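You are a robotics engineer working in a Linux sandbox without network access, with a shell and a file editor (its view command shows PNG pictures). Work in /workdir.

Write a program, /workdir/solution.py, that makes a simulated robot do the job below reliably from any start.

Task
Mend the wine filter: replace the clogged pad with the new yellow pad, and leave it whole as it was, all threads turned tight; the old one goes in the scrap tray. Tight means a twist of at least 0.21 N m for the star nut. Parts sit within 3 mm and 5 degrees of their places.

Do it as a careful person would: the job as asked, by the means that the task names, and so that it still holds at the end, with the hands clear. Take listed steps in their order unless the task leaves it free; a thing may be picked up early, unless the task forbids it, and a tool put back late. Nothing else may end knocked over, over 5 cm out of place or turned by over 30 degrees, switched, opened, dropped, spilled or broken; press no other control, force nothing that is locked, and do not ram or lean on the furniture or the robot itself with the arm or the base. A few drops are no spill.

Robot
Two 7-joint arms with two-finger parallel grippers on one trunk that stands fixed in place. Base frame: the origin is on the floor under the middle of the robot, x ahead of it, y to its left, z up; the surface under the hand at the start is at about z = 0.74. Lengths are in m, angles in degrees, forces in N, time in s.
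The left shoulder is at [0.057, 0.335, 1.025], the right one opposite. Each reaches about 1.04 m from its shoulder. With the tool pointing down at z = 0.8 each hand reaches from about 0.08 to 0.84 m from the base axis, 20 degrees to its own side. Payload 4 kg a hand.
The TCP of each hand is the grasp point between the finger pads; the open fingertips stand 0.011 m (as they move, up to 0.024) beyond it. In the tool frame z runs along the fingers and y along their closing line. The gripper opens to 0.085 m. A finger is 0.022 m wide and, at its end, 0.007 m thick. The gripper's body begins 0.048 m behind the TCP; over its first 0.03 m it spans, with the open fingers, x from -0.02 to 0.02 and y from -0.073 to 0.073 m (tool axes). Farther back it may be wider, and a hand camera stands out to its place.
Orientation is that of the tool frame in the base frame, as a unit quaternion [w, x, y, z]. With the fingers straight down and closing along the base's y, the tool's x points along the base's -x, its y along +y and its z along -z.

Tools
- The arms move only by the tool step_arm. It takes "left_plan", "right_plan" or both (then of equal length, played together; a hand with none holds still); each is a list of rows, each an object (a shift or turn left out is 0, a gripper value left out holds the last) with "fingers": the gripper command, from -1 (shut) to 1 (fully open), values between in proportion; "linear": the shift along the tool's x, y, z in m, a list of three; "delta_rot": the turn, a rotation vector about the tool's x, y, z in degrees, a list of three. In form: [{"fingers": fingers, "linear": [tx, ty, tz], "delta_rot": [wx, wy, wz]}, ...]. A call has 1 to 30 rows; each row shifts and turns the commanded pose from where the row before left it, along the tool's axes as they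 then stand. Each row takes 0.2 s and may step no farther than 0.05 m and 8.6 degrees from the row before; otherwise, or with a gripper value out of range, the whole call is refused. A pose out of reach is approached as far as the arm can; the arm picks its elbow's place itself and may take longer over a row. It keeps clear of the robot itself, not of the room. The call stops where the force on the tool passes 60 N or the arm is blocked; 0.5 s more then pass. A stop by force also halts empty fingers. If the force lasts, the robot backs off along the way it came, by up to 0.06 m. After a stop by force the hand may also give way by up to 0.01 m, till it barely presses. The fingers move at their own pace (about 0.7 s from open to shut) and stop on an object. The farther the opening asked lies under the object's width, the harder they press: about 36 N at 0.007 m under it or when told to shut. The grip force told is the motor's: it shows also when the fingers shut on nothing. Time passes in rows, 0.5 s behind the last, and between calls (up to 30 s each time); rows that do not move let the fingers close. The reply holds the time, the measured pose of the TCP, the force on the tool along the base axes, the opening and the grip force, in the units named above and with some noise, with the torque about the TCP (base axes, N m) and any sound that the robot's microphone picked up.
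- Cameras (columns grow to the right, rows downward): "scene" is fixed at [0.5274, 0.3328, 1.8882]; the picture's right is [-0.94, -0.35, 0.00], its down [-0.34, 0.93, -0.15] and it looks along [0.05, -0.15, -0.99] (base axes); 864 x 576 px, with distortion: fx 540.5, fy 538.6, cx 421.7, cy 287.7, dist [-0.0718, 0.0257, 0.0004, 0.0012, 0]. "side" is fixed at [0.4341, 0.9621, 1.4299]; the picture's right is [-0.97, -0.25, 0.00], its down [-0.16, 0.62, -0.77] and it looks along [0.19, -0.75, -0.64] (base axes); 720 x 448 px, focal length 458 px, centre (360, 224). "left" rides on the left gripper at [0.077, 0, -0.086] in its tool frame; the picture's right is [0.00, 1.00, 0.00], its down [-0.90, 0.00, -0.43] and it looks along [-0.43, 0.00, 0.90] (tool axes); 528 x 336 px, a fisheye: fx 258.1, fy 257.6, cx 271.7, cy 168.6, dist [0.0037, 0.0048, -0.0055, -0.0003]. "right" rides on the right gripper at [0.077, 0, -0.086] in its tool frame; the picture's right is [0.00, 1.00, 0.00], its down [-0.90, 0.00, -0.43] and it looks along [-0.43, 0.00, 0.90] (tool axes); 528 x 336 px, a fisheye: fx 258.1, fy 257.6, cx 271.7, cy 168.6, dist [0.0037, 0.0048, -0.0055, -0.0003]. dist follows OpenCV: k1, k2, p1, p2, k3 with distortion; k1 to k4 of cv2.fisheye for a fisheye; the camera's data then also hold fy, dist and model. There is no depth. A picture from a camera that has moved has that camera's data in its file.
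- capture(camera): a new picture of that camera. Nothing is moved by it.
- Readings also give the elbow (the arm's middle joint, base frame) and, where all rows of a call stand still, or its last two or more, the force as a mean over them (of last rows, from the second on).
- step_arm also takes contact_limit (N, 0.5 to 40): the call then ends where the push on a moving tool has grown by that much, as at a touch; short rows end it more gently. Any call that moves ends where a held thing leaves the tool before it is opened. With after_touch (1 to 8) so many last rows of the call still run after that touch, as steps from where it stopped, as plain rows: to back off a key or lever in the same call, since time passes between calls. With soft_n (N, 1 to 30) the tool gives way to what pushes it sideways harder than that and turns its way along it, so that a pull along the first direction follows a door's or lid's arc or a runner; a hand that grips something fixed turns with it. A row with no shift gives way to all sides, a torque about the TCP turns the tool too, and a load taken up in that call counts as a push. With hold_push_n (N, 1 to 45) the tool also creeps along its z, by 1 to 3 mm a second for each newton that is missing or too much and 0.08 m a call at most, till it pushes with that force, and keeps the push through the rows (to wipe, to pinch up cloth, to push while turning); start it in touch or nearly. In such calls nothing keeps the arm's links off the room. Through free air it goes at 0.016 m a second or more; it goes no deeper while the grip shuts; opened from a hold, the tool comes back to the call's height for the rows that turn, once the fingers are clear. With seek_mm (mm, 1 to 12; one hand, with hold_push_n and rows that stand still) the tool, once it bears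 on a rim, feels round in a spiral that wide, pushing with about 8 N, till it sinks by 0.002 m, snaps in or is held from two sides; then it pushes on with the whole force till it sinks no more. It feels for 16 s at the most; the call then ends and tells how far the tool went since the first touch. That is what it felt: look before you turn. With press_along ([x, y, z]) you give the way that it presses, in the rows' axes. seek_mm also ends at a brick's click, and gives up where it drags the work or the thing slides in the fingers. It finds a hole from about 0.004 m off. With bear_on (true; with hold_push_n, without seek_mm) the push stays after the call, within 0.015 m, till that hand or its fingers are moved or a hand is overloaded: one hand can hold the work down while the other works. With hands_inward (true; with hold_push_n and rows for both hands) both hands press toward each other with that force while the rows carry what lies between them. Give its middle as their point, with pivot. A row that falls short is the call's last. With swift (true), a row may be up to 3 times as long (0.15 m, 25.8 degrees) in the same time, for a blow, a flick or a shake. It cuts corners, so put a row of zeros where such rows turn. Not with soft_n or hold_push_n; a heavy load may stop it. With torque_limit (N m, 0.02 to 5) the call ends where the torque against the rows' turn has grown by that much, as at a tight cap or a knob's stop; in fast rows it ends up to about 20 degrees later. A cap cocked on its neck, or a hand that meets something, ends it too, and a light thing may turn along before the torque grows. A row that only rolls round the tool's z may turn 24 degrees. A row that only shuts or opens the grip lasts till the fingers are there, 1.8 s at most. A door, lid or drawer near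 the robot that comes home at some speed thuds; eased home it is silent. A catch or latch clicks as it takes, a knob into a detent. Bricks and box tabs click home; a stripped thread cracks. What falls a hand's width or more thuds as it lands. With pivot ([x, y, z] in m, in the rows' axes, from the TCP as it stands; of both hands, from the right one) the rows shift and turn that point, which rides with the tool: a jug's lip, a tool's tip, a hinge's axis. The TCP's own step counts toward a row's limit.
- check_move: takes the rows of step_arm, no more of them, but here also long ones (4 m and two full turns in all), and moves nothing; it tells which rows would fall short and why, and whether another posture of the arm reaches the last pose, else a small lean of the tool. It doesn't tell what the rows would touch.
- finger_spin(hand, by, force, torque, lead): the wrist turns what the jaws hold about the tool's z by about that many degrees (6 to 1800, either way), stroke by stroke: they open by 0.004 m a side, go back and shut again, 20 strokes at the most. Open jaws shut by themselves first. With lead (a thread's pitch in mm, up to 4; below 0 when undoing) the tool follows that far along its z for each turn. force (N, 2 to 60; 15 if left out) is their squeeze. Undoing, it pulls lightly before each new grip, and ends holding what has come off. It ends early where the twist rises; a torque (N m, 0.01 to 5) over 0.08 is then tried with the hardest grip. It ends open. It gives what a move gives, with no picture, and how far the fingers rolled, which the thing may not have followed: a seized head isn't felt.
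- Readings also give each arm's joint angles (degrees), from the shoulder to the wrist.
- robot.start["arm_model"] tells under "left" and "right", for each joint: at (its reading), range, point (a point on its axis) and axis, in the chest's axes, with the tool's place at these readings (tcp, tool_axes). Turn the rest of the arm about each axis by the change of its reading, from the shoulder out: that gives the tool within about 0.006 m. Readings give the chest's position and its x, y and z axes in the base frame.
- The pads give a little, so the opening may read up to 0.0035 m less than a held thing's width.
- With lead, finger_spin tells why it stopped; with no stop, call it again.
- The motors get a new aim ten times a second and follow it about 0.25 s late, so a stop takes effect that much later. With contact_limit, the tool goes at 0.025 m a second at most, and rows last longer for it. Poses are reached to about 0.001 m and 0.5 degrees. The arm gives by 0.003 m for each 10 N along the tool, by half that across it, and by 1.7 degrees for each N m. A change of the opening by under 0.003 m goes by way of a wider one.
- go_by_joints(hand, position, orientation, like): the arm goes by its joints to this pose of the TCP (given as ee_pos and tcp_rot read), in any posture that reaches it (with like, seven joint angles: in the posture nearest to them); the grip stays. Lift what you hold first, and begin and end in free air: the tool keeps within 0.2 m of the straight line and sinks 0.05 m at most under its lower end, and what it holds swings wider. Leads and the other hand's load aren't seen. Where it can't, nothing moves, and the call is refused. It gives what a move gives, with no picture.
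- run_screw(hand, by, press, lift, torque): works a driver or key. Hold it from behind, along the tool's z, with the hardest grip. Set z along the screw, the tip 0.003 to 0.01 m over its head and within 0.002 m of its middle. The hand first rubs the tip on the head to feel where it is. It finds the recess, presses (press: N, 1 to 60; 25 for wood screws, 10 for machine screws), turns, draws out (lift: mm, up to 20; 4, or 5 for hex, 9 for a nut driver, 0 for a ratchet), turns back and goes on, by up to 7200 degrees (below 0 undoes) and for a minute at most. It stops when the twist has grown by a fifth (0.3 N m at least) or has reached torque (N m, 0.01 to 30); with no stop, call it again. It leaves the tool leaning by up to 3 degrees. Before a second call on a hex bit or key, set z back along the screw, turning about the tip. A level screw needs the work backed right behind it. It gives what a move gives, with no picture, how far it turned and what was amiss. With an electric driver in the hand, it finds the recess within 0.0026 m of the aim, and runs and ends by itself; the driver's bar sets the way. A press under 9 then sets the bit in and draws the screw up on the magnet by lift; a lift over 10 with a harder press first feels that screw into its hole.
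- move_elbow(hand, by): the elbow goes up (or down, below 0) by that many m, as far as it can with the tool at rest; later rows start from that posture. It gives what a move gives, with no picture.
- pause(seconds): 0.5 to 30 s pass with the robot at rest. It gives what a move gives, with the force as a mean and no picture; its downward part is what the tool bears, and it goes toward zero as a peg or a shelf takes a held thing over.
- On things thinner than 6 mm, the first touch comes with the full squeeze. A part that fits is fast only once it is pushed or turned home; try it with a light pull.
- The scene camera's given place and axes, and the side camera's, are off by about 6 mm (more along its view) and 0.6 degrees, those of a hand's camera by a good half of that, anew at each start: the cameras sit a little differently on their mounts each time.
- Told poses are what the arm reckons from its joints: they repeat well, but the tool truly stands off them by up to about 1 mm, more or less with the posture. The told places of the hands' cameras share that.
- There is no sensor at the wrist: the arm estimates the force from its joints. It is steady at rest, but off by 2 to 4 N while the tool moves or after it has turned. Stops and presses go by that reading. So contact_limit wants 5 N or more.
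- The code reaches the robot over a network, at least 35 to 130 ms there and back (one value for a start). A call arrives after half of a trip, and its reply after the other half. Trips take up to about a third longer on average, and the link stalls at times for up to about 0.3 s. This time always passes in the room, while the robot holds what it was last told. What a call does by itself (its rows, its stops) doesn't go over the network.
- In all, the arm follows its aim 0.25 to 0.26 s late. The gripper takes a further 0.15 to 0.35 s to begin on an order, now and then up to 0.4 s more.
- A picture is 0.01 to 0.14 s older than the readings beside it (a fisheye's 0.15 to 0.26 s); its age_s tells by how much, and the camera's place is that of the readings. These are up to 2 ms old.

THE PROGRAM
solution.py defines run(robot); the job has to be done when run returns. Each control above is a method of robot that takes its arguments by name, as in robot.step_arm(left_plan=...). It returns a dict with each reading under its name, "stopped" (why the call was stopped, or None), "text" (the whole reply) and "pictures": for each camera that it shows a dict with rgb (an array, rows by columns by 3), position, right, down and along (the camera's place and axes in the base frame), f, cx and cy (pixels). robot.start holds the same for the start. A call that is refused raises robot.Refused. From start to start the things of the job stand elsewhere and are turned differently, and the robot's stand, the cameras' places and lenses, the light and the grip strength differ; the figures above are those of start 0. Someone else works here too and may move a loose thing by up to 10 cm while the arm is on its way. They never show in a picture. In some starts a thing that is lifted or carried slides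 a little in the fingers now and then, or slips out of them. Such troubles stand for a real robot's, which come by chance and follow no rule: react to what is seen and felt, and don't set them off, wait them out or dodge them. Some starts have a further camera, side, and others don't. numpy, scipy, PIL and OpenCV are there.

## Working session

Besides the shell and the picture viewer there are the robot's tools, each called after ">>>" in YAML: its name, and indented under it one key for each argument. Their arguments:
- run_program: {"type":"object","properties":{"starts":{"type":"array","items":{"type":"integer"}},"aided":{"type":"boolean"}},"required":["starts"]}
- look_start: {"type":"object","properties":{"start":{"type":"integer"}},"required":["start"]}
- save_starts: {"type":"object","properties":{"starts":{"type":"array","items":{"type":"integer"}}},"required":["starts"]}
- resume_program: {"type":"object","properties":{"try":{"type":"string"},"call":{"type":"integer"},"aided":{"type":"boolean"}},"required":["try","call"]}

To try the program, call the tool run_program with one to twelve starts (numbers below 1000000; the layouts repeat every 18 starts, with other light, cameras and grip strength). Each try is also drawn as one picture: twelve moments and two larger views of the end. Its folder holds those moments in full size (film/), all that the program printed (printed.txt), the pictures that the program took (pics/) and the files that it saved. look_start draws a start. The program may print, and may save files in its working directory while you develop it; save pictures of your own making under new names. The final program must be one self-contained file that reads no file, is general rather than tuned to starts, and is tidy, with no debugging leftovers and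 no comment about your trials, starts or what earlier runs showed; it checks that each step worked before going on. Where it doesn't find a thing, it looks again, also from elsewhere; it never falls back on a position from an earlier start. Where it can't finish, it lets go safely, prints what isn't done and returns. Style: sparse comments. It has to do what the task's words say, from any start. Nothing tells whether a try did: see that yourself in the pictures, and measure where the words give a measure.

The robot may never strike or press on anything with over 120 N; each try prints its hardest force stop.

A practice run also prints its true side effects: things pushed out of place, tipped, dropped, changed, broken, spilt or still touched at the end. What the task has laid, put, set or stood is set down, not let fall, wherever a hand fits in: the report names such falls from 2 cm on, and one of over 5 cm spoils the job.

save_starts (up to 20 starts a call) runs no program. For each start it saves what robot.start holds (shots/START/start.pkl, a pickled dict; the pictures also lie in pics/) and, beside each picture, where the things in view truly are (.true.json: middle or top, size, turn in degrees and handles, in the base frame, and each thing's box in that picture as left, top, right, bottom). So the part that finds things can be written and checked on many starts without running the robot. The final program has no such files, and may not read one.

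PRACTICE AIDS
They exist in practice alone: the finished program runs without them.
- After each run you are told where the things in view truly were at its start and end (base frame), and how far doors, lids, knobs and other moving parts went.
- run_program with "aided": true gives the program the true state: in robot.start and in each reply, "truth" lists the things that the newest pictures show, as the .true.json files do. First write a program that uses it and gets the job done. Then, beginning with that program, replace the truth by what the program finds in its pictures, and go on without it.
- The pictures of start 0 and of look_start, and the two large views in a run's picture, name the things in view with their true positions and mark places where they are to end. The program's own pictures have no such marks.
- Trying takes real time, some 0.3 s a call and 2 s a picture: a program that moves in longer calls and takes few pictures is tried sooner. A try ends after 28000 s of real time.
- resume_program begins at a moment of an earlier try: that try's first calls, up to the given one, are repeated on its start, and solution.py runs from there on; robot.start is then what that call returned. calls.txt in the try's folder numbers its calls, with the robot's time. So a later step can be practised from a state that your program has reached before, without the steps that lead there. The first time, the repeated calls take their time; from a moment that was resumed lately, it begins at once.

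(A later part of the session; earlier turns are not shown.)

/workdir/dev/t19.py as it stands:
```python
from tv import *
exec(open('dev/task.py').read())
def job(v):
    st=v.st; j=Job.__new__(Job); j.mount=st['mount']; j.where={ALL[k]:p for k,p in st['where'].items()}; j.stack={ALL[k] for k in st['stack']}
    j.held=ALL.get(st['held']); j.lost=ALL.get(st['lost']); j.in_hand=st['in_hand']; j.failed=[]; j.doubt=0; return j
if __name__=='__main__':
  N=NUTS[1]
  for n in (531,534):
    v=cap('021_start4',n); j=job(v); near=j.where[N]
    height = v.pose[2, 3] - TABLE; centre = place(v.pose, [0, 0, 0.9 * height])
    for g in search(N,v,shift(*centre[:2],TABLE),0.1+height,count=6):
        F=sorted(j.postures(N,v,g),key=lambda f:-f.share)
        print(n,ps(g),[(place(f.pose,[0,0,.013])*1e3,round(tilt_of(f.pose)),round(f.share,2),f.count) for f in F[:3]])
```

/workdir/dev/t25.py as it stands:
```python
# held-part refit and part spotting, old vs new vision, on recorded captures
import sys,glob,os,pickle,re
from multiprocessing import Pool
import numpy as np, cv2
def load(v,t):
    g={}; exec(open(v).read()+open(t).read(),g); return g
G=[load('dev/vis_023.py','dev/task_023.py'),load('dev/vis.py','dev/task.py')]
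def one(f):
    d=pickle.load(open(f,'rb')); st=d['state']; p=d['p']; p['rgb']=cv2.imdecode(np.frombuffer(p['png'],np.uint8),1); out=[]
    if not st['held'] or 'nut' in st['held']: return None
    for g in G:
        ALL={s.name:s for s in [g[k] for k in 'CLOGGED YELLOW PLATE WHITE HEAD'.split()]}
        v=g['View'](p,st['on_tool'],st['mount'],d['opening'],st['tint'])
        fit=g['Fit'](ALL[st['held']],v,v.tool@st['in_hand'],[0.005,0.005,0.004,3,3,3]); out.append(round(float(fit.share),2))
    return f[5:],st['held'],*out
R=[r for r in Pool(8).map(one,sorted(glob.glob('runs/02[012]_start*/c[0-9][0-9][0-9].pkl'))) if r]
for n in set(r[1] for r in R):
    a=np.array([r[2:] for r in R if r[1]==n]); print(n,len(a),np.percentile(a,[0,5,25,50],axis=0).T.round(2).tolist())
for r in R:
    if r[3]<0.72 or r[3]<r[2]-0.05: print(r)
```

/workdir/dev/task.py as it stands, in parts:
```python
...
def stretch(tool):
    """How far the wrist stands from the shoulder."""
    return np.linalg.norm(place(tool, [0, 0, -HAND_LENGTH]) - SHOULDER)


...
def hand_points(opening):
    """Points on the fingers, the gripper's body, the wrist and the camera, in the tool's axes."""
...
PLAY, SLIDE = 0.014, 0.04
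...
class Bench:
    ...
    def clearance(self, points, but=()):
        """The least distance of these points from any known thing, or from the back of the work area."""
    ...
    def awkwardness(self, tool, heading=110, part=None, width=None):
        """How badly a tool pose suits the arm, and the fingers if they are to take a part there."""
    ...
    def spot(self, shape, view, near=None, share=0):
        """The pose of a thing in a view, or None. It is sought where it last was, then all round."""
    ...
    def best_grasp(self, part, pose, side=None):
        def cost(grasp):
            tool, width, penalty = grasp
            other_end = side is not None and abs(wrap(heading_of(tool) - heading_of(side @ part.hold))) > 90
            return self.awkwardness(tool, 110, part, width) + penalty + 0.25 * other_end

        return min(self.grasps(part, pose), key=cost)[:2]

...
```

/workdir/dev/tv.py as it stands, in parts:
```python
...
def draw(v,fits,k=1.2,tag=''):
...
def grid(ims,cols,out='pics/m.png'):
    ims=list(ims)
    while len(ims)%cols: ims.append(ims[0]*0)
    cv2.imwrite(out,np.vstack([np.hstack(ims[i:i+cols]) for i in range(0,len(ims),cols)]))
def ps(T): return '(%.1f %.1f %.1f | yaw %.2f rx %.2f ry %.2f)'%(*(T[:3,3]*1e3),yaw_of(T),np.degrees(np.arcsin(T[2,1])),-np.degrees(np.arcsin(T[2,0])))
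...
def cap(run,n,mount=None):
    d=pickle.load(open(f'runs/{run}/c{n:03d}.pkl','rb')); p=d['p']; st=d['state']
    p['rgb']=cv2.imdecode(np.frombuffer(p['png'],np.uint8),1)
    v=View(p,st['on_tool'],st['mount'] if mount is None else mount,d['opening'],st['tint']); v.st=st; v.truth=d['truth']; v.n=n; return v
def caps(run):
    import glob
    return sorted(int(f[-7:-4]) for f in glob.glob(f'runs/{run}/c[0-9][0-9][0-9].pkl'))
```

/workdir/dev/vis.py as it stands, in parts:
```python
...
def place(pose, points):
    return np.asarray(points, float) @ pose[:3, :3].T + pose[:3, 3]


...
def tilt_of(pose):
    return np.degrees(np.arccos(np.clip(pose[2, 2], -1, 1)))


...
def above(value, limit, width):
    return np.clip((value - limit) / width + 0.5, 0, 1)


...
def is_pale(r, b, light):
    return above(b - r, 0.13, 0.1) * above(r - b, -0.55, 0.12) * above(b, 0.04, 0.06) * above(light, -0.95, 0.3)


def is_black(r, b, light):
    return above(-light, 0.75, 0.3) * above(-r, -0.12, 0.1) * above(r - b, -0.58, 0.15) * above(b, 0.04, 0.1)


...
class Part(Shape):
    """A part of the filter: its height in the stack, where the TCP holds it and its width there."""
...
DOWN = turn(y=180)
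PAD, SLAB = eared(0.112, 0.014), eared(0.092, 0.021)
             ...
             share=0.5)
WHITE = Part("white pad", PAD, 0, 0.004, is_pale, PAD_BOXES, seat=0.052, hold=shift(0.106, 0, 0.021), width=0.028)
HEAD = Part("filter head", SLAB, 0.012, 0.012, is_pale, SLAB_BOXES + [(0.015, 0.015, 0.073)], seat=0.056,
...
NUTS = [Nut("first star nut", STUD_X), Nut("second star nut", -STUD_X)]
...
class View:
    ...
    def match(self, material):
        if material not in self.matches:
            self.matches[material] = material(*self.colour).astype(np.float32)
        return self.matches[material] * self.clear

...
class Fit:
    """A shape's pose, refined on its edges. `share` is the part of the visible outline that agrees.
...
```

View /workdir/pics/m.png

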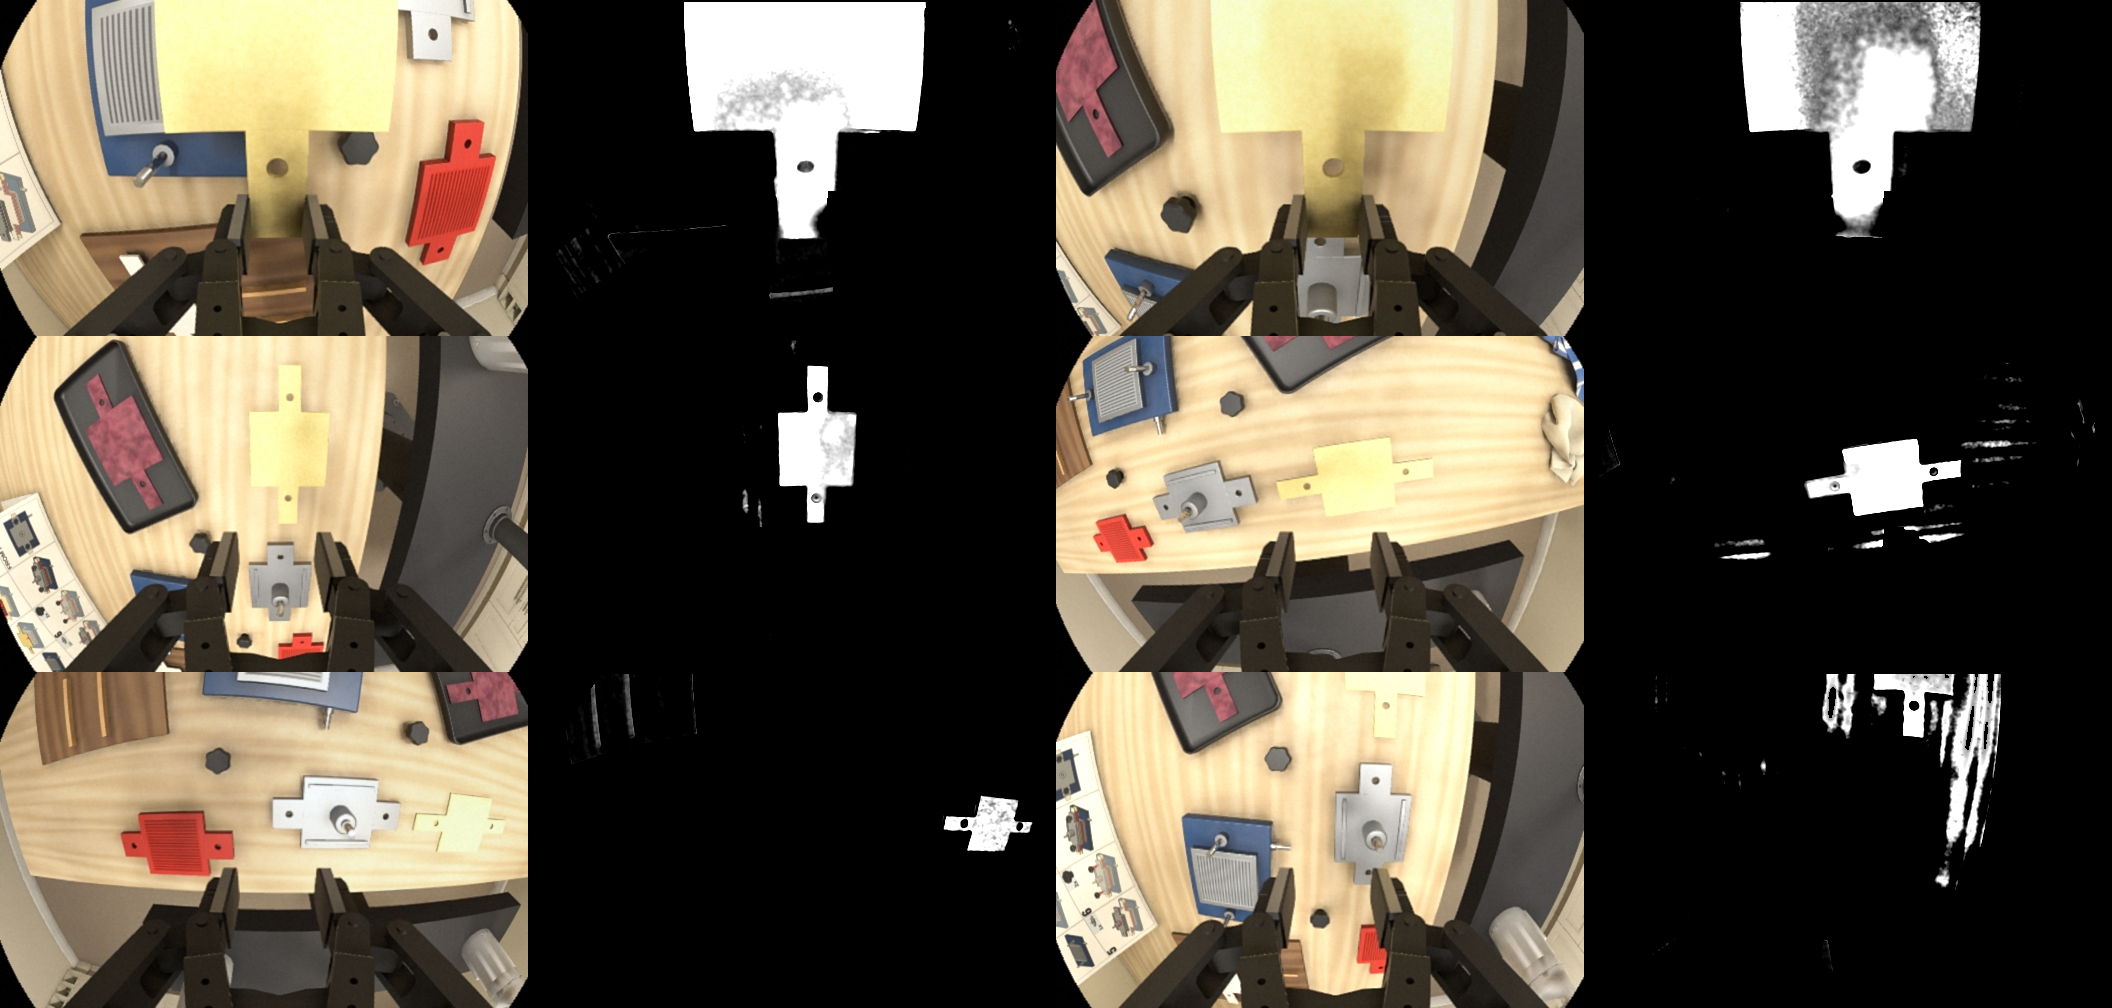

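```bash
cd /workdir && cat > dev/t26.py <<'E'
from t19 import *
ims=[]
for r,n in (('020_start15',153),('021_start15',282),('022_start48',301),('022_start41',158),('020_start10',268),('020_start12',158)):
    v=cap(r,n); j=job(v); f=Fit(WHITE,v,v.tool@j.in_hand,[0.005,0.005,0.004,3,3,3])
    ims+=[draw(v,[(WHITE,f)],k=1,tag=f'{r} {n} {f.share:.2f}'),np.dstack([(v.match(is_pale)*255).astype(np.uint8)]*3)]
    for x,y in ((270,60),(270,140),(255,190),(270,215),(180,110),(200,170),(330,170)): print(r,(x,y),v.rgb[y,x],np.array([c[y,x] for c in v.colour]))
grid(ims,4)
E
python3 dev/t26.py
```

```text
020_start15 (270, 60) [117. 107.  92.] [-0.05  0.08 -0.04]
020_start15 (270, 140) [94. 84. 71.] [-0.04  0.06 -0.26]
020_start15 (255, 190) [86. 77. 67.] [-0.04  0.09 -0.36]
020_start15 (270, 215) [119. 112. 103.] [-0.07  0.15  0.  ]
020_start15 (180, 110) [126. 113.  98.] [-0.02  0.09  0.  ]
020_start15 (200, 170) [91. 69. 52.] [ 0.13 -0.04 -0.45]
020_start15 (330, 170) [77. 57. 41.] [ 0.14 -0.09 -0.64]
021_start15 (270, 60) [122. 110.  95.] [-0.04  0.09 -0.05]
021_start15 (270, 140) [109.  98.  84.] [-0.04  0.08 -0.16]
021_start15 (255, 190) [91. 83. 71.] [-0.05  0.08 -0.33]
021_start15 (270, 215) [123. 116. 105.] [-0.08  0.14 -0.01]
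021_start15 (180, 110) [124. 108.  93.] [-0.01  0.08 -0.04]
021_start15 (200, 170) [95. 72. 54.] [ 0.13 -0.04 -0.45]
021_start15 (330, 170) [78. 58. 41.] [ 0.14 -0.09 -0.66]
022_start48 (270, 60) [112. 103.  89.] [-0.05  0.06 -0.1 ]
022_start48 (270, 140) [38. 27. 17.] [ 0.15 -0.11 -1.2 ]
022_start48 (255, 190) [110. 102.  93.] [-0.06  0.11 -0.12]
022_start48 (270, 215) [98. 91. 83.] [-0.07  0.12 -0.22]
022_start48 (180, 110) [144. 133. 121.] [-0.05  0.11  0.1 ]
022_start48 (200, 170) [91. 69. 55.] [ 0.13 -0.02 -0.47]
022_start48 (330, 170) [83. 62. 45.] [ 0.15 -0.09 -0.58]
022_start41 (270, 60) [124. 106.  83.] [-0.04  0.08  0.08]
022_start41 (270, 140) [111.  96.  76.] [-0.04  0.09 -0.02]
022_start41 (255, 190) [106.  91.  72.] [-0.05  0.1  -0.06]
022_start41 (270, 215) [94. 81. 65.] [-0.05  0.11 -0.17]
022_start41 (180, 110) [141. 124. 100.] [-0.06  0.11  0.23]
022_start41 (200, 170) [83. 59. 40.] [ 0.14 -0.04 -0.49]
022_start41 (330, 170) [67. 46. 27.] [ 0.16 -0.14 -0.71]
020_start10 (270, 60) [128. 109.  88.] [-0.02  0.07 -0.17]
020_start10 (270, 140) [46. 32. 19.] [ 0.17 -0.2  -1.33]
020_start10 (255, 190) [102.  88.  73.] [-0.04  0.09 -0.35]
020_start10 (270, 215) [132. 116. 101.] [-0.05  0.13 -0.11]
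020_start10 (180, 110) [88. 64. 46.] [ 0.13 -0.02 -0.67]
020_start10 (200, 170) [113.  81.  61.] [ 0.14 -0.02 -0.47]
020_start10 (330, 170) [111.  78.  53.] [ 0.15 -0.09 -0.49]
020_start12 (270, 60) [134. 121. 104.] [-0.04  0.09  0.1 ]
020_start12 (270, 140) [74. 63. 49.] [ 0.01  0.02 -0.52]
020_start12 (255, 190) [111. 102.  88.] [-0.05  0.09 -0.06]
020_start12 (270, 215) [95. 83. 76.] [-0.04  0.12 -0.26]
020_start12 (180, 110) [148. 135. 122.] [-0.05  0.12  0.19]
020_start12 (200, 170) [89. 68. 50.] [ 0.12 -0.03 -0.44]
020_start12 (330, 170) [76. 58. 38.] [ 0.14 -0.1  -0.59]
```

View /workdir/pics/m.png

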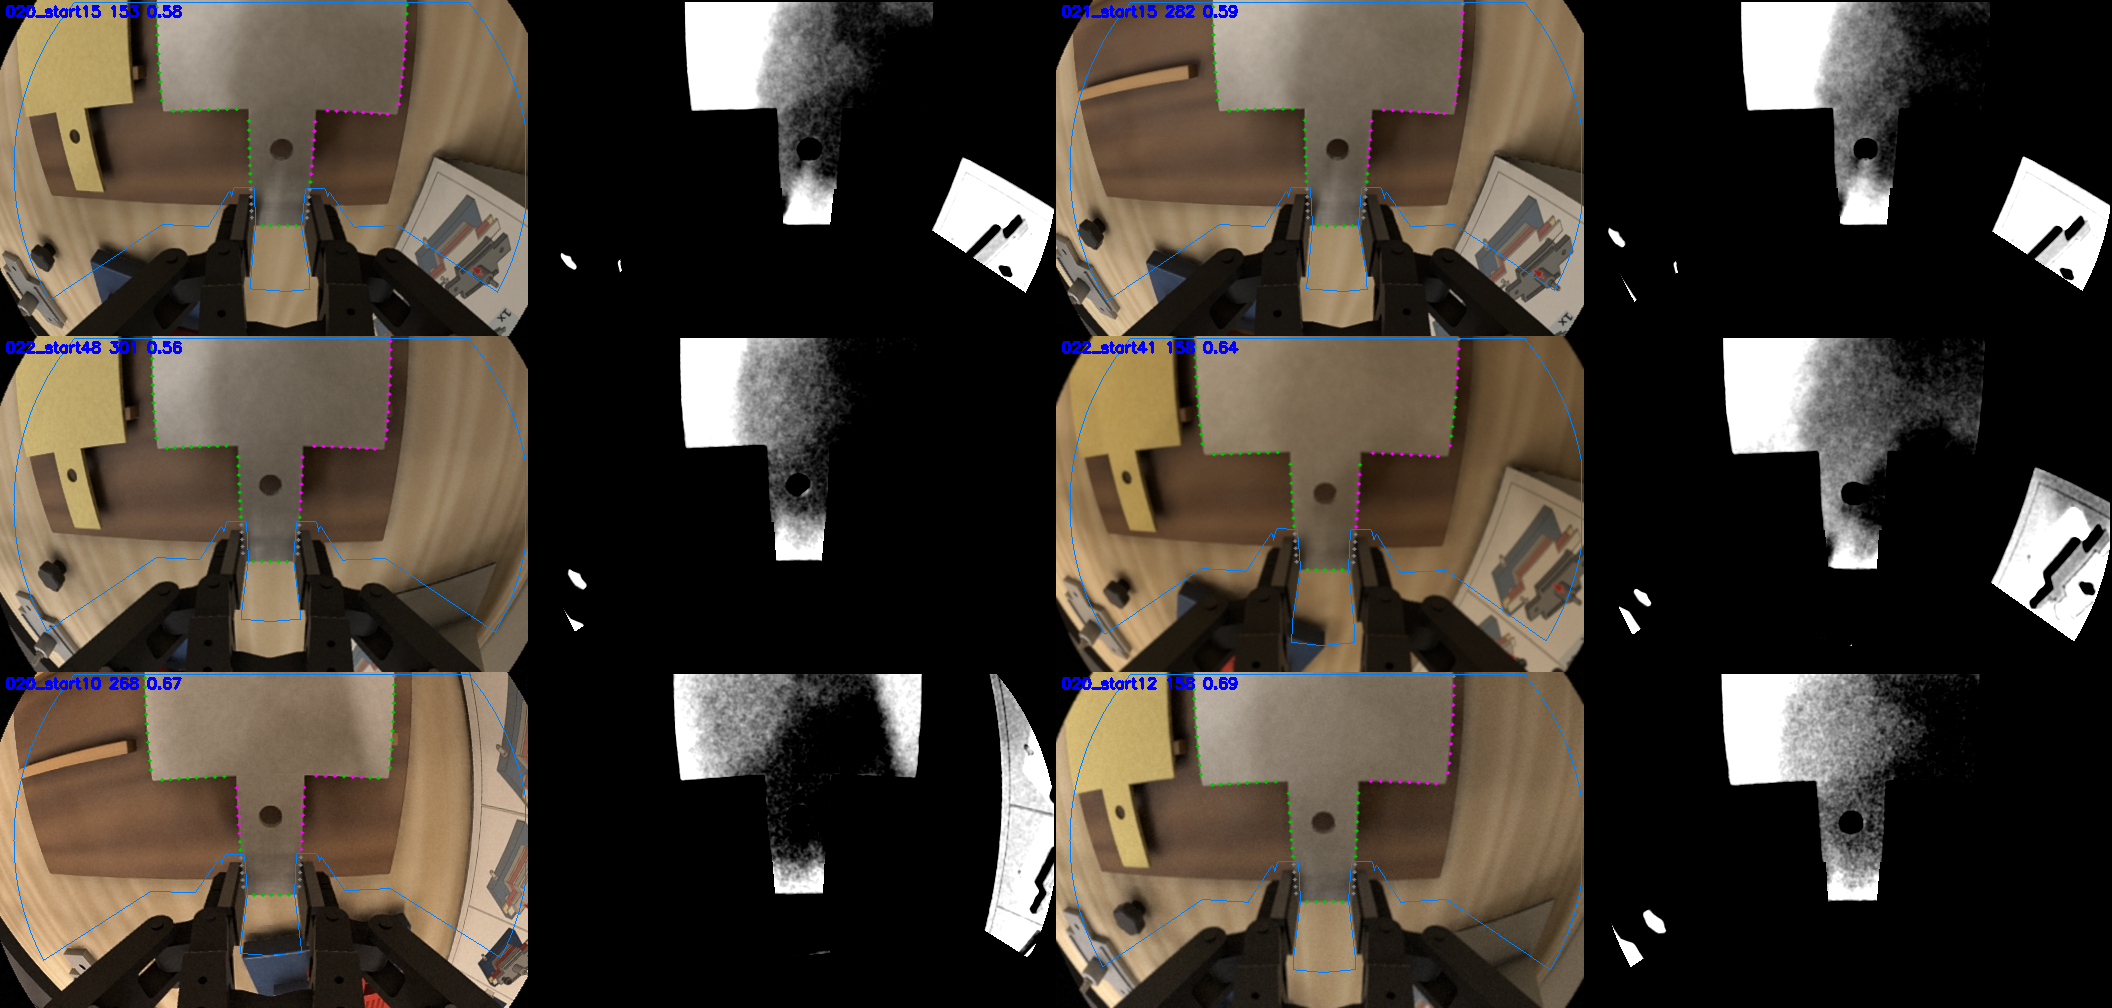

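```bash
cd /workdir && python3 - <<'E'
s=open('dev/vis.py').read()
s=s.replace('''def is_black(r, b, light):''','''def is_white(r, b, light):
    shaded = above(b - r, 0.03, 0.06) * above(r - b, -0.3, 0.1) * above(light, -0.7, 0.3) * above(-light, -0.2, 0.2)
    return np.maximum(is_pale(r, b, light), 0.45 * shaded)


def is_black(r, b, light):''')
s=s.replace('WHITE = Part("white pad", PAD, 0, 0.004, is_pale,','WHITE = Part("white pad", PAD, 0, 0.004, is_white,')
open('dev/vis.py','w').write(s)
E
python3 dev/t25.py; cat > dev/t27.py <<'E'
from t19 import *
for r,part in (('022_start48',WHITE),('022_start53',WHITE),('022_start49',NUTS[0]),('022_start36',NUTS[1]),('022_start20',NUTS[1]),('022_start39',NUTS[1])):
    v=cap(r,caps(r)[-1]); j=job(v)
    if r.endswith('39'):
        for n in caps(r)[-15:]:
            v=cap(r,n); j=job(v); j.where.pop(part,None); t=time.time(); p=j.spot(part,v); print(n,p is not None and (place(p,[0,0,.013])*1e3,round(tilt_of(p)),round(Fit(part,v,p,reaches=(2,2)).share,2)),time.time()-t)
            if p is not None: pose=p
    else: pose=j.spot(part,v,j.where[part])
    print(r,ps(pose),[(t['centre'],t['yaw'],t['tilt']) for t in v.truth if t['name'] in(part.name,'star nut'*part.small)])
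    j.failed=[]
    for k in range(5):
        t=time.time(); tool,w=j.best_grasp(part,pose); pts=place(tool,hand_points(w+PLAY))
        print('   ',ps(tool@DOWN),'w%.1f'%(w*1e3),'cost %.3f'%j.awkwardness(tool,110,part,w),'clear %.1f low %.1f stretch %.3f'%(j.clearance(pts,[part])*1e3,pts[:,2].min()*1e3,stretch(tool)),'%.2f'%(time.time()-t)); j.failed.append(tool)
E
python3 dev/t27.py
```

```text
white pad 163 [[0.56, 0.67, 0.9, 0.98], [0.93, 0.95, 0.98, 1.0]]
filter head 176 [[0.49, 0.84, 0.88, 0.91], [0.49, 0.84, 0.88, 0.91]]
yellow pad 107 [[0.43, 0.93, 0.97, 0.98], [0.87, 0.95, 0.97, 0.98]]
red plate 170 [[0.89, 0.98, 1.0, 1.0], [0.89, 0.98, 1.0, 1.0]]
clogged pad 147 [[0.9, 0.95, 0.98, 1.0], [0.9, 0.95, 0.98, 1.0]]
('022_start46/c260.pkl', 'filter head', 0.49, 0.49)
022_start48 (594.8 268.1 797.1 | yaw -77.29 rx 0.08 ry -30.08) [([0.595, 0.268, 0.798], -77.0, 30)]
    (577.2 345.9 772.2 | yaw 102.76 rx -0.08 ry 0.00) w28.0 cost 0.005 clear 3.8 low 749.7 stretch 0.523 0.01
    (612.7 188.9 868.4 | yaw -77.29 rx 0.08 ry -30.08) w28.0 cost 0.043 clear 29.0 low 843.4 stretch 0.533 0.01
    (614.8 179.6 870.9 | yaw -77.24 rx 0.08 ry -0.00) w28.0 cost 0.043 clear 32.2 low 848.5 stretch 0.599 0.01
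    (611.9 192.3 863.4 | yaw -77.24 rx 0.08 ry -0.00) w28.0 cost 0.043 clear 26.7 low 840.9 stretch 0.591 0.01
    (572.3 367.9 762.1 | yaw 102.71 rx -0.08 ry 30.08) w28.0 cost 0.195 clear -5.7 low 737.2 stretch 0.515 0.01
022_start53 (437.4 145.6 768.5 | yaw 76.35 rx -33.48 ry 0.24) [([0.438, 0.146, 0.77], -103.0, 33)]
    (401.1 45.4 786.4 | yaw -103.65 rx 33.48 ry -0.24) w28.0 cost 0.037 clear 24.8 low 752.2 stretch 0.306 0.01
    (455.5 250.3 787.7 | yaw 76.51 rx -18.48 ry -0.00) w28.0 cost 0.008 clear 13.0 low 757.6 stretch 0.314 0.02
    (404.6 59.9 786.4 | yaw -103.49 rx 33.48 ry -0.00) w28.0 cost 0.037 clear 21.1 low 752.2 stretch 0.298 0.02
    (451.9 235.7 787.8 | yaw 76.51 rx -18.48 ry -0.00) w28.0 cost 0.008 clear 11.0 low 757.6 stretch 0.314 0.02
    (405.4 44.3 788.6 | yaw -103.49 rx 18.48 ry -0.00) w28.0 cost 0.037 clear 19.2 low 758.5 stretch 0.373 0.02
022_start49 (524.3 270.4 740.0 | yaw -0.67 rx 0.00 ry 0.00) [([0.526, 0.27, 0.753], -1.0, 0), ([0.633, 0.13, 0.821], -86.0, 0)]
    (524.3 270.4 771.0 | yaw 29.33 rx 0.00 ry -0.00) w28.5 cost 0.020 clear 5.9 low 748.6 stretch 0.475 0.03
    (524.3 270.4 771.0 | yaw -150.67 rx 0.00 ry -0.00) w28.5 cost 0.025 clear 5.9 low 748.6 stretch 0.475 0.04
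    (524.3 270.4 771.0 | yaw 149.33 rx 0.00 ry -0.00) w28.5 cost 0.028 clear 3.1 low 748.6 stretch 0.475 0.02
    (524.3 270.4 771.0 | yaw 164.33 rx 0.00 ry -0.00) w30.9 cost 0.014 clear 6.6 low 748.9 stretch 0.475 0.02
    (524.3 270.4 771.0 | yaw -165.67 rx 0.00 ry -0.00) w30.9 cost 0.021 clear 11.8 low 748.9 stretch 0.475 0.03
022_start36 (604.6 128.6 754.5 | yaw 49.64 rx 30.00 ry 60.00) [([0.72, 0.263, 0.821], -15.0, 0), ([0.614, 0.12, 0.754], -131.0, 90)]
    (616.0 120.6 765.2 | yaw 34.64 rx 0.00 ry -0.00) w29.4 cost 0.052 clear 2.3 low 742.9 stretch 0.601 0.02
    (616.0 120.6 765.2 | yaw -145.36 rx 0.00 ry -0.00) w29.4 cost 0.060 clear 2.3 low 742.9 stretch 0.601 0.02
    (614.5 120.2 765.2 | yaw 49.64 rx 0.00 ry -0.00) w24.5 cost 0.217 clear -6.1 low 742.4 stretch 0.600 0.02
    (615.2 117.9 765.2 | yaw 169.64 rx 0.00 ry -0.00) w31.3 cost 0.015 clear 6.0 low 743.2 stretch 0.601 0.02
    (614.5 120.2 765.2 | yaw -130.36 rx 0.00 ry -0.00) w24.5 cost 0.231 clear -6.1 low 742.4 stretch 0.600 0.03
022_start20 (639.3 -13.7 766.0 | yaw -173.15 rx 0.00 ry 0.00) [([0.415, 0.292, 0.753], 5.0, 0), ([0.641, -0.013, 0.753], 8.0, 180)]
    (639.3 -13.7 767.0 | yaw 96.85 rx 0.00 ry -0.00) w28.5 cost 0.003 clear 8.5 low 744.6 stretch 0.681 0.03
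    (639.3 -13.7 767.0 | yaw 156.85 rx 0.00 ry -0.00) w28.5 cost 0.012 clear 11.7 low 744.6 stretch 0.681 0.04
    (639.3 -13.7 767.0 | yaw 36.85 rx 0.00 ry -0.00) w28.5 cost 0.018 clear 21.1 low 744.6 stretch 0.681 0.05
    (639.3 -13.7 767.0 | yaw -143.15 rx 0.00 ry -0.00) w28.5 cost 0.027 clear 21.1 low 744.6 stretch 0.681 0.05
    (639.3 -13.7 767.0 | yaw -83.15 rx 0.00 ry -0.00) w28.5 cost 0.042 clear 8.5 low 744.6 stretch 0.681 0.05
586 False 0.34275078773498535
589 (array([685.86, 189.94, 822.5 ]), 90, np.float64(0.97)) 2.1235578060150146
592 (array([686.31, 188.71, 822.5 ]), 90, np.float64(0.85)) 1.3347821235656738
595 False 0.37337327003479004
598 (array([767.17,  52.9 , 754.5 ]), 90, np.float64(0.79)) 0.5132510662078857
601 (array([733.9 , 117.53, 776.5 ]), 90, np.float64(0.72)) 0.8998949527740479
604 False 0.15513324737548828
607 False 0.5345766544342041
610 False 0.5770182609558105
613 (array([685.39, 189.58, 822.5 ]), 90, np.float64(0.97)) 1.8898589611053467
616 (array([686.25, 188.7 , 822.5 ]), 90, np.float64(0.83)) 1.2593741416931152
619 (array([725.61,  80.31, 776.5 ]), 90, np.float64(0.69)) 0.6302616596221924
622 (array([590.07, 145.75, 754.5 ]), 90, np.float64(0.72)) 1.3729524612426758
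625 (array([822.19, 236.21, 754.5 ]), 90, np.float64(0.72)) 1.4556646347045898
628 (array([686.48, 193.08, 822.5 ]), 90, np.float64(0.61)) 0.7219283580780029
022_start39 (675.5 186.2 822.5 | yaw 122.03 rx 30.00 ry 60.00) [([0.701, 0.218, 0.821], 44.0, 0), ([0.686, 0.19, 0.822], 144.0, 90)]
    (689.0 193.1 833.2 | yaw 62.03 rx 0.00 ry -0.00) w31.3 cost 0.029 clear 3.2 low 811.2 stretch 0.658 0.01
    (687.9 192.5 833.2 | yaw 47.03 rx 0.00 ry -0.00) w30.3 cost 0.061 clear 1.7 low 811.0 stretch 0.657 0.02
    (687.9 192.5 833.2 | yaw -132.97 rx 0.00 ry -0.00) w30.3 cost 0.074 clear 1.7 low 811.0 stretch 0.657 0.02
    (689.0 193.1 833.2 | yaw -117.97 rx 0.00 ry -0.00) w31.3 cost 0.050 clear 3.2 low 811.2 stretch 0.658 0.02
    (688.4 194.3 833.2 | yaw 77.03 rx 0.00 ry -0.00) w32.7 cost 0.021 clear 3.4 low 811.4 stretch 0.658 0.03
```

```bash
cd /workdir && cat > dev/t28.py <<'E'
from t19 import *
ims=[]
for r,ns in (('022_start39',(586,598,601,619,622,625,628)),('022_start36',(567,570,579))):
  for n in ns:
    v=cap(r,n); j=job(v); part=NUTS[1]; j.where.pop(part,None); p=j.spot(part,v)
    F=[(part,Fit(part,v,p,reaches=(2,2)))] if p is not None else []
    im=draw(v,F,k=1,tag=f'{n} {F and round(F[0][1].share,2)}'); m=np.dstack([(v.match(is_knob)*255).astype(np.uint8)]*3)
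    ims+=[im,m]
grid(ims,4)
E
python3 dev/t28.py
```

```text
(no output)
```

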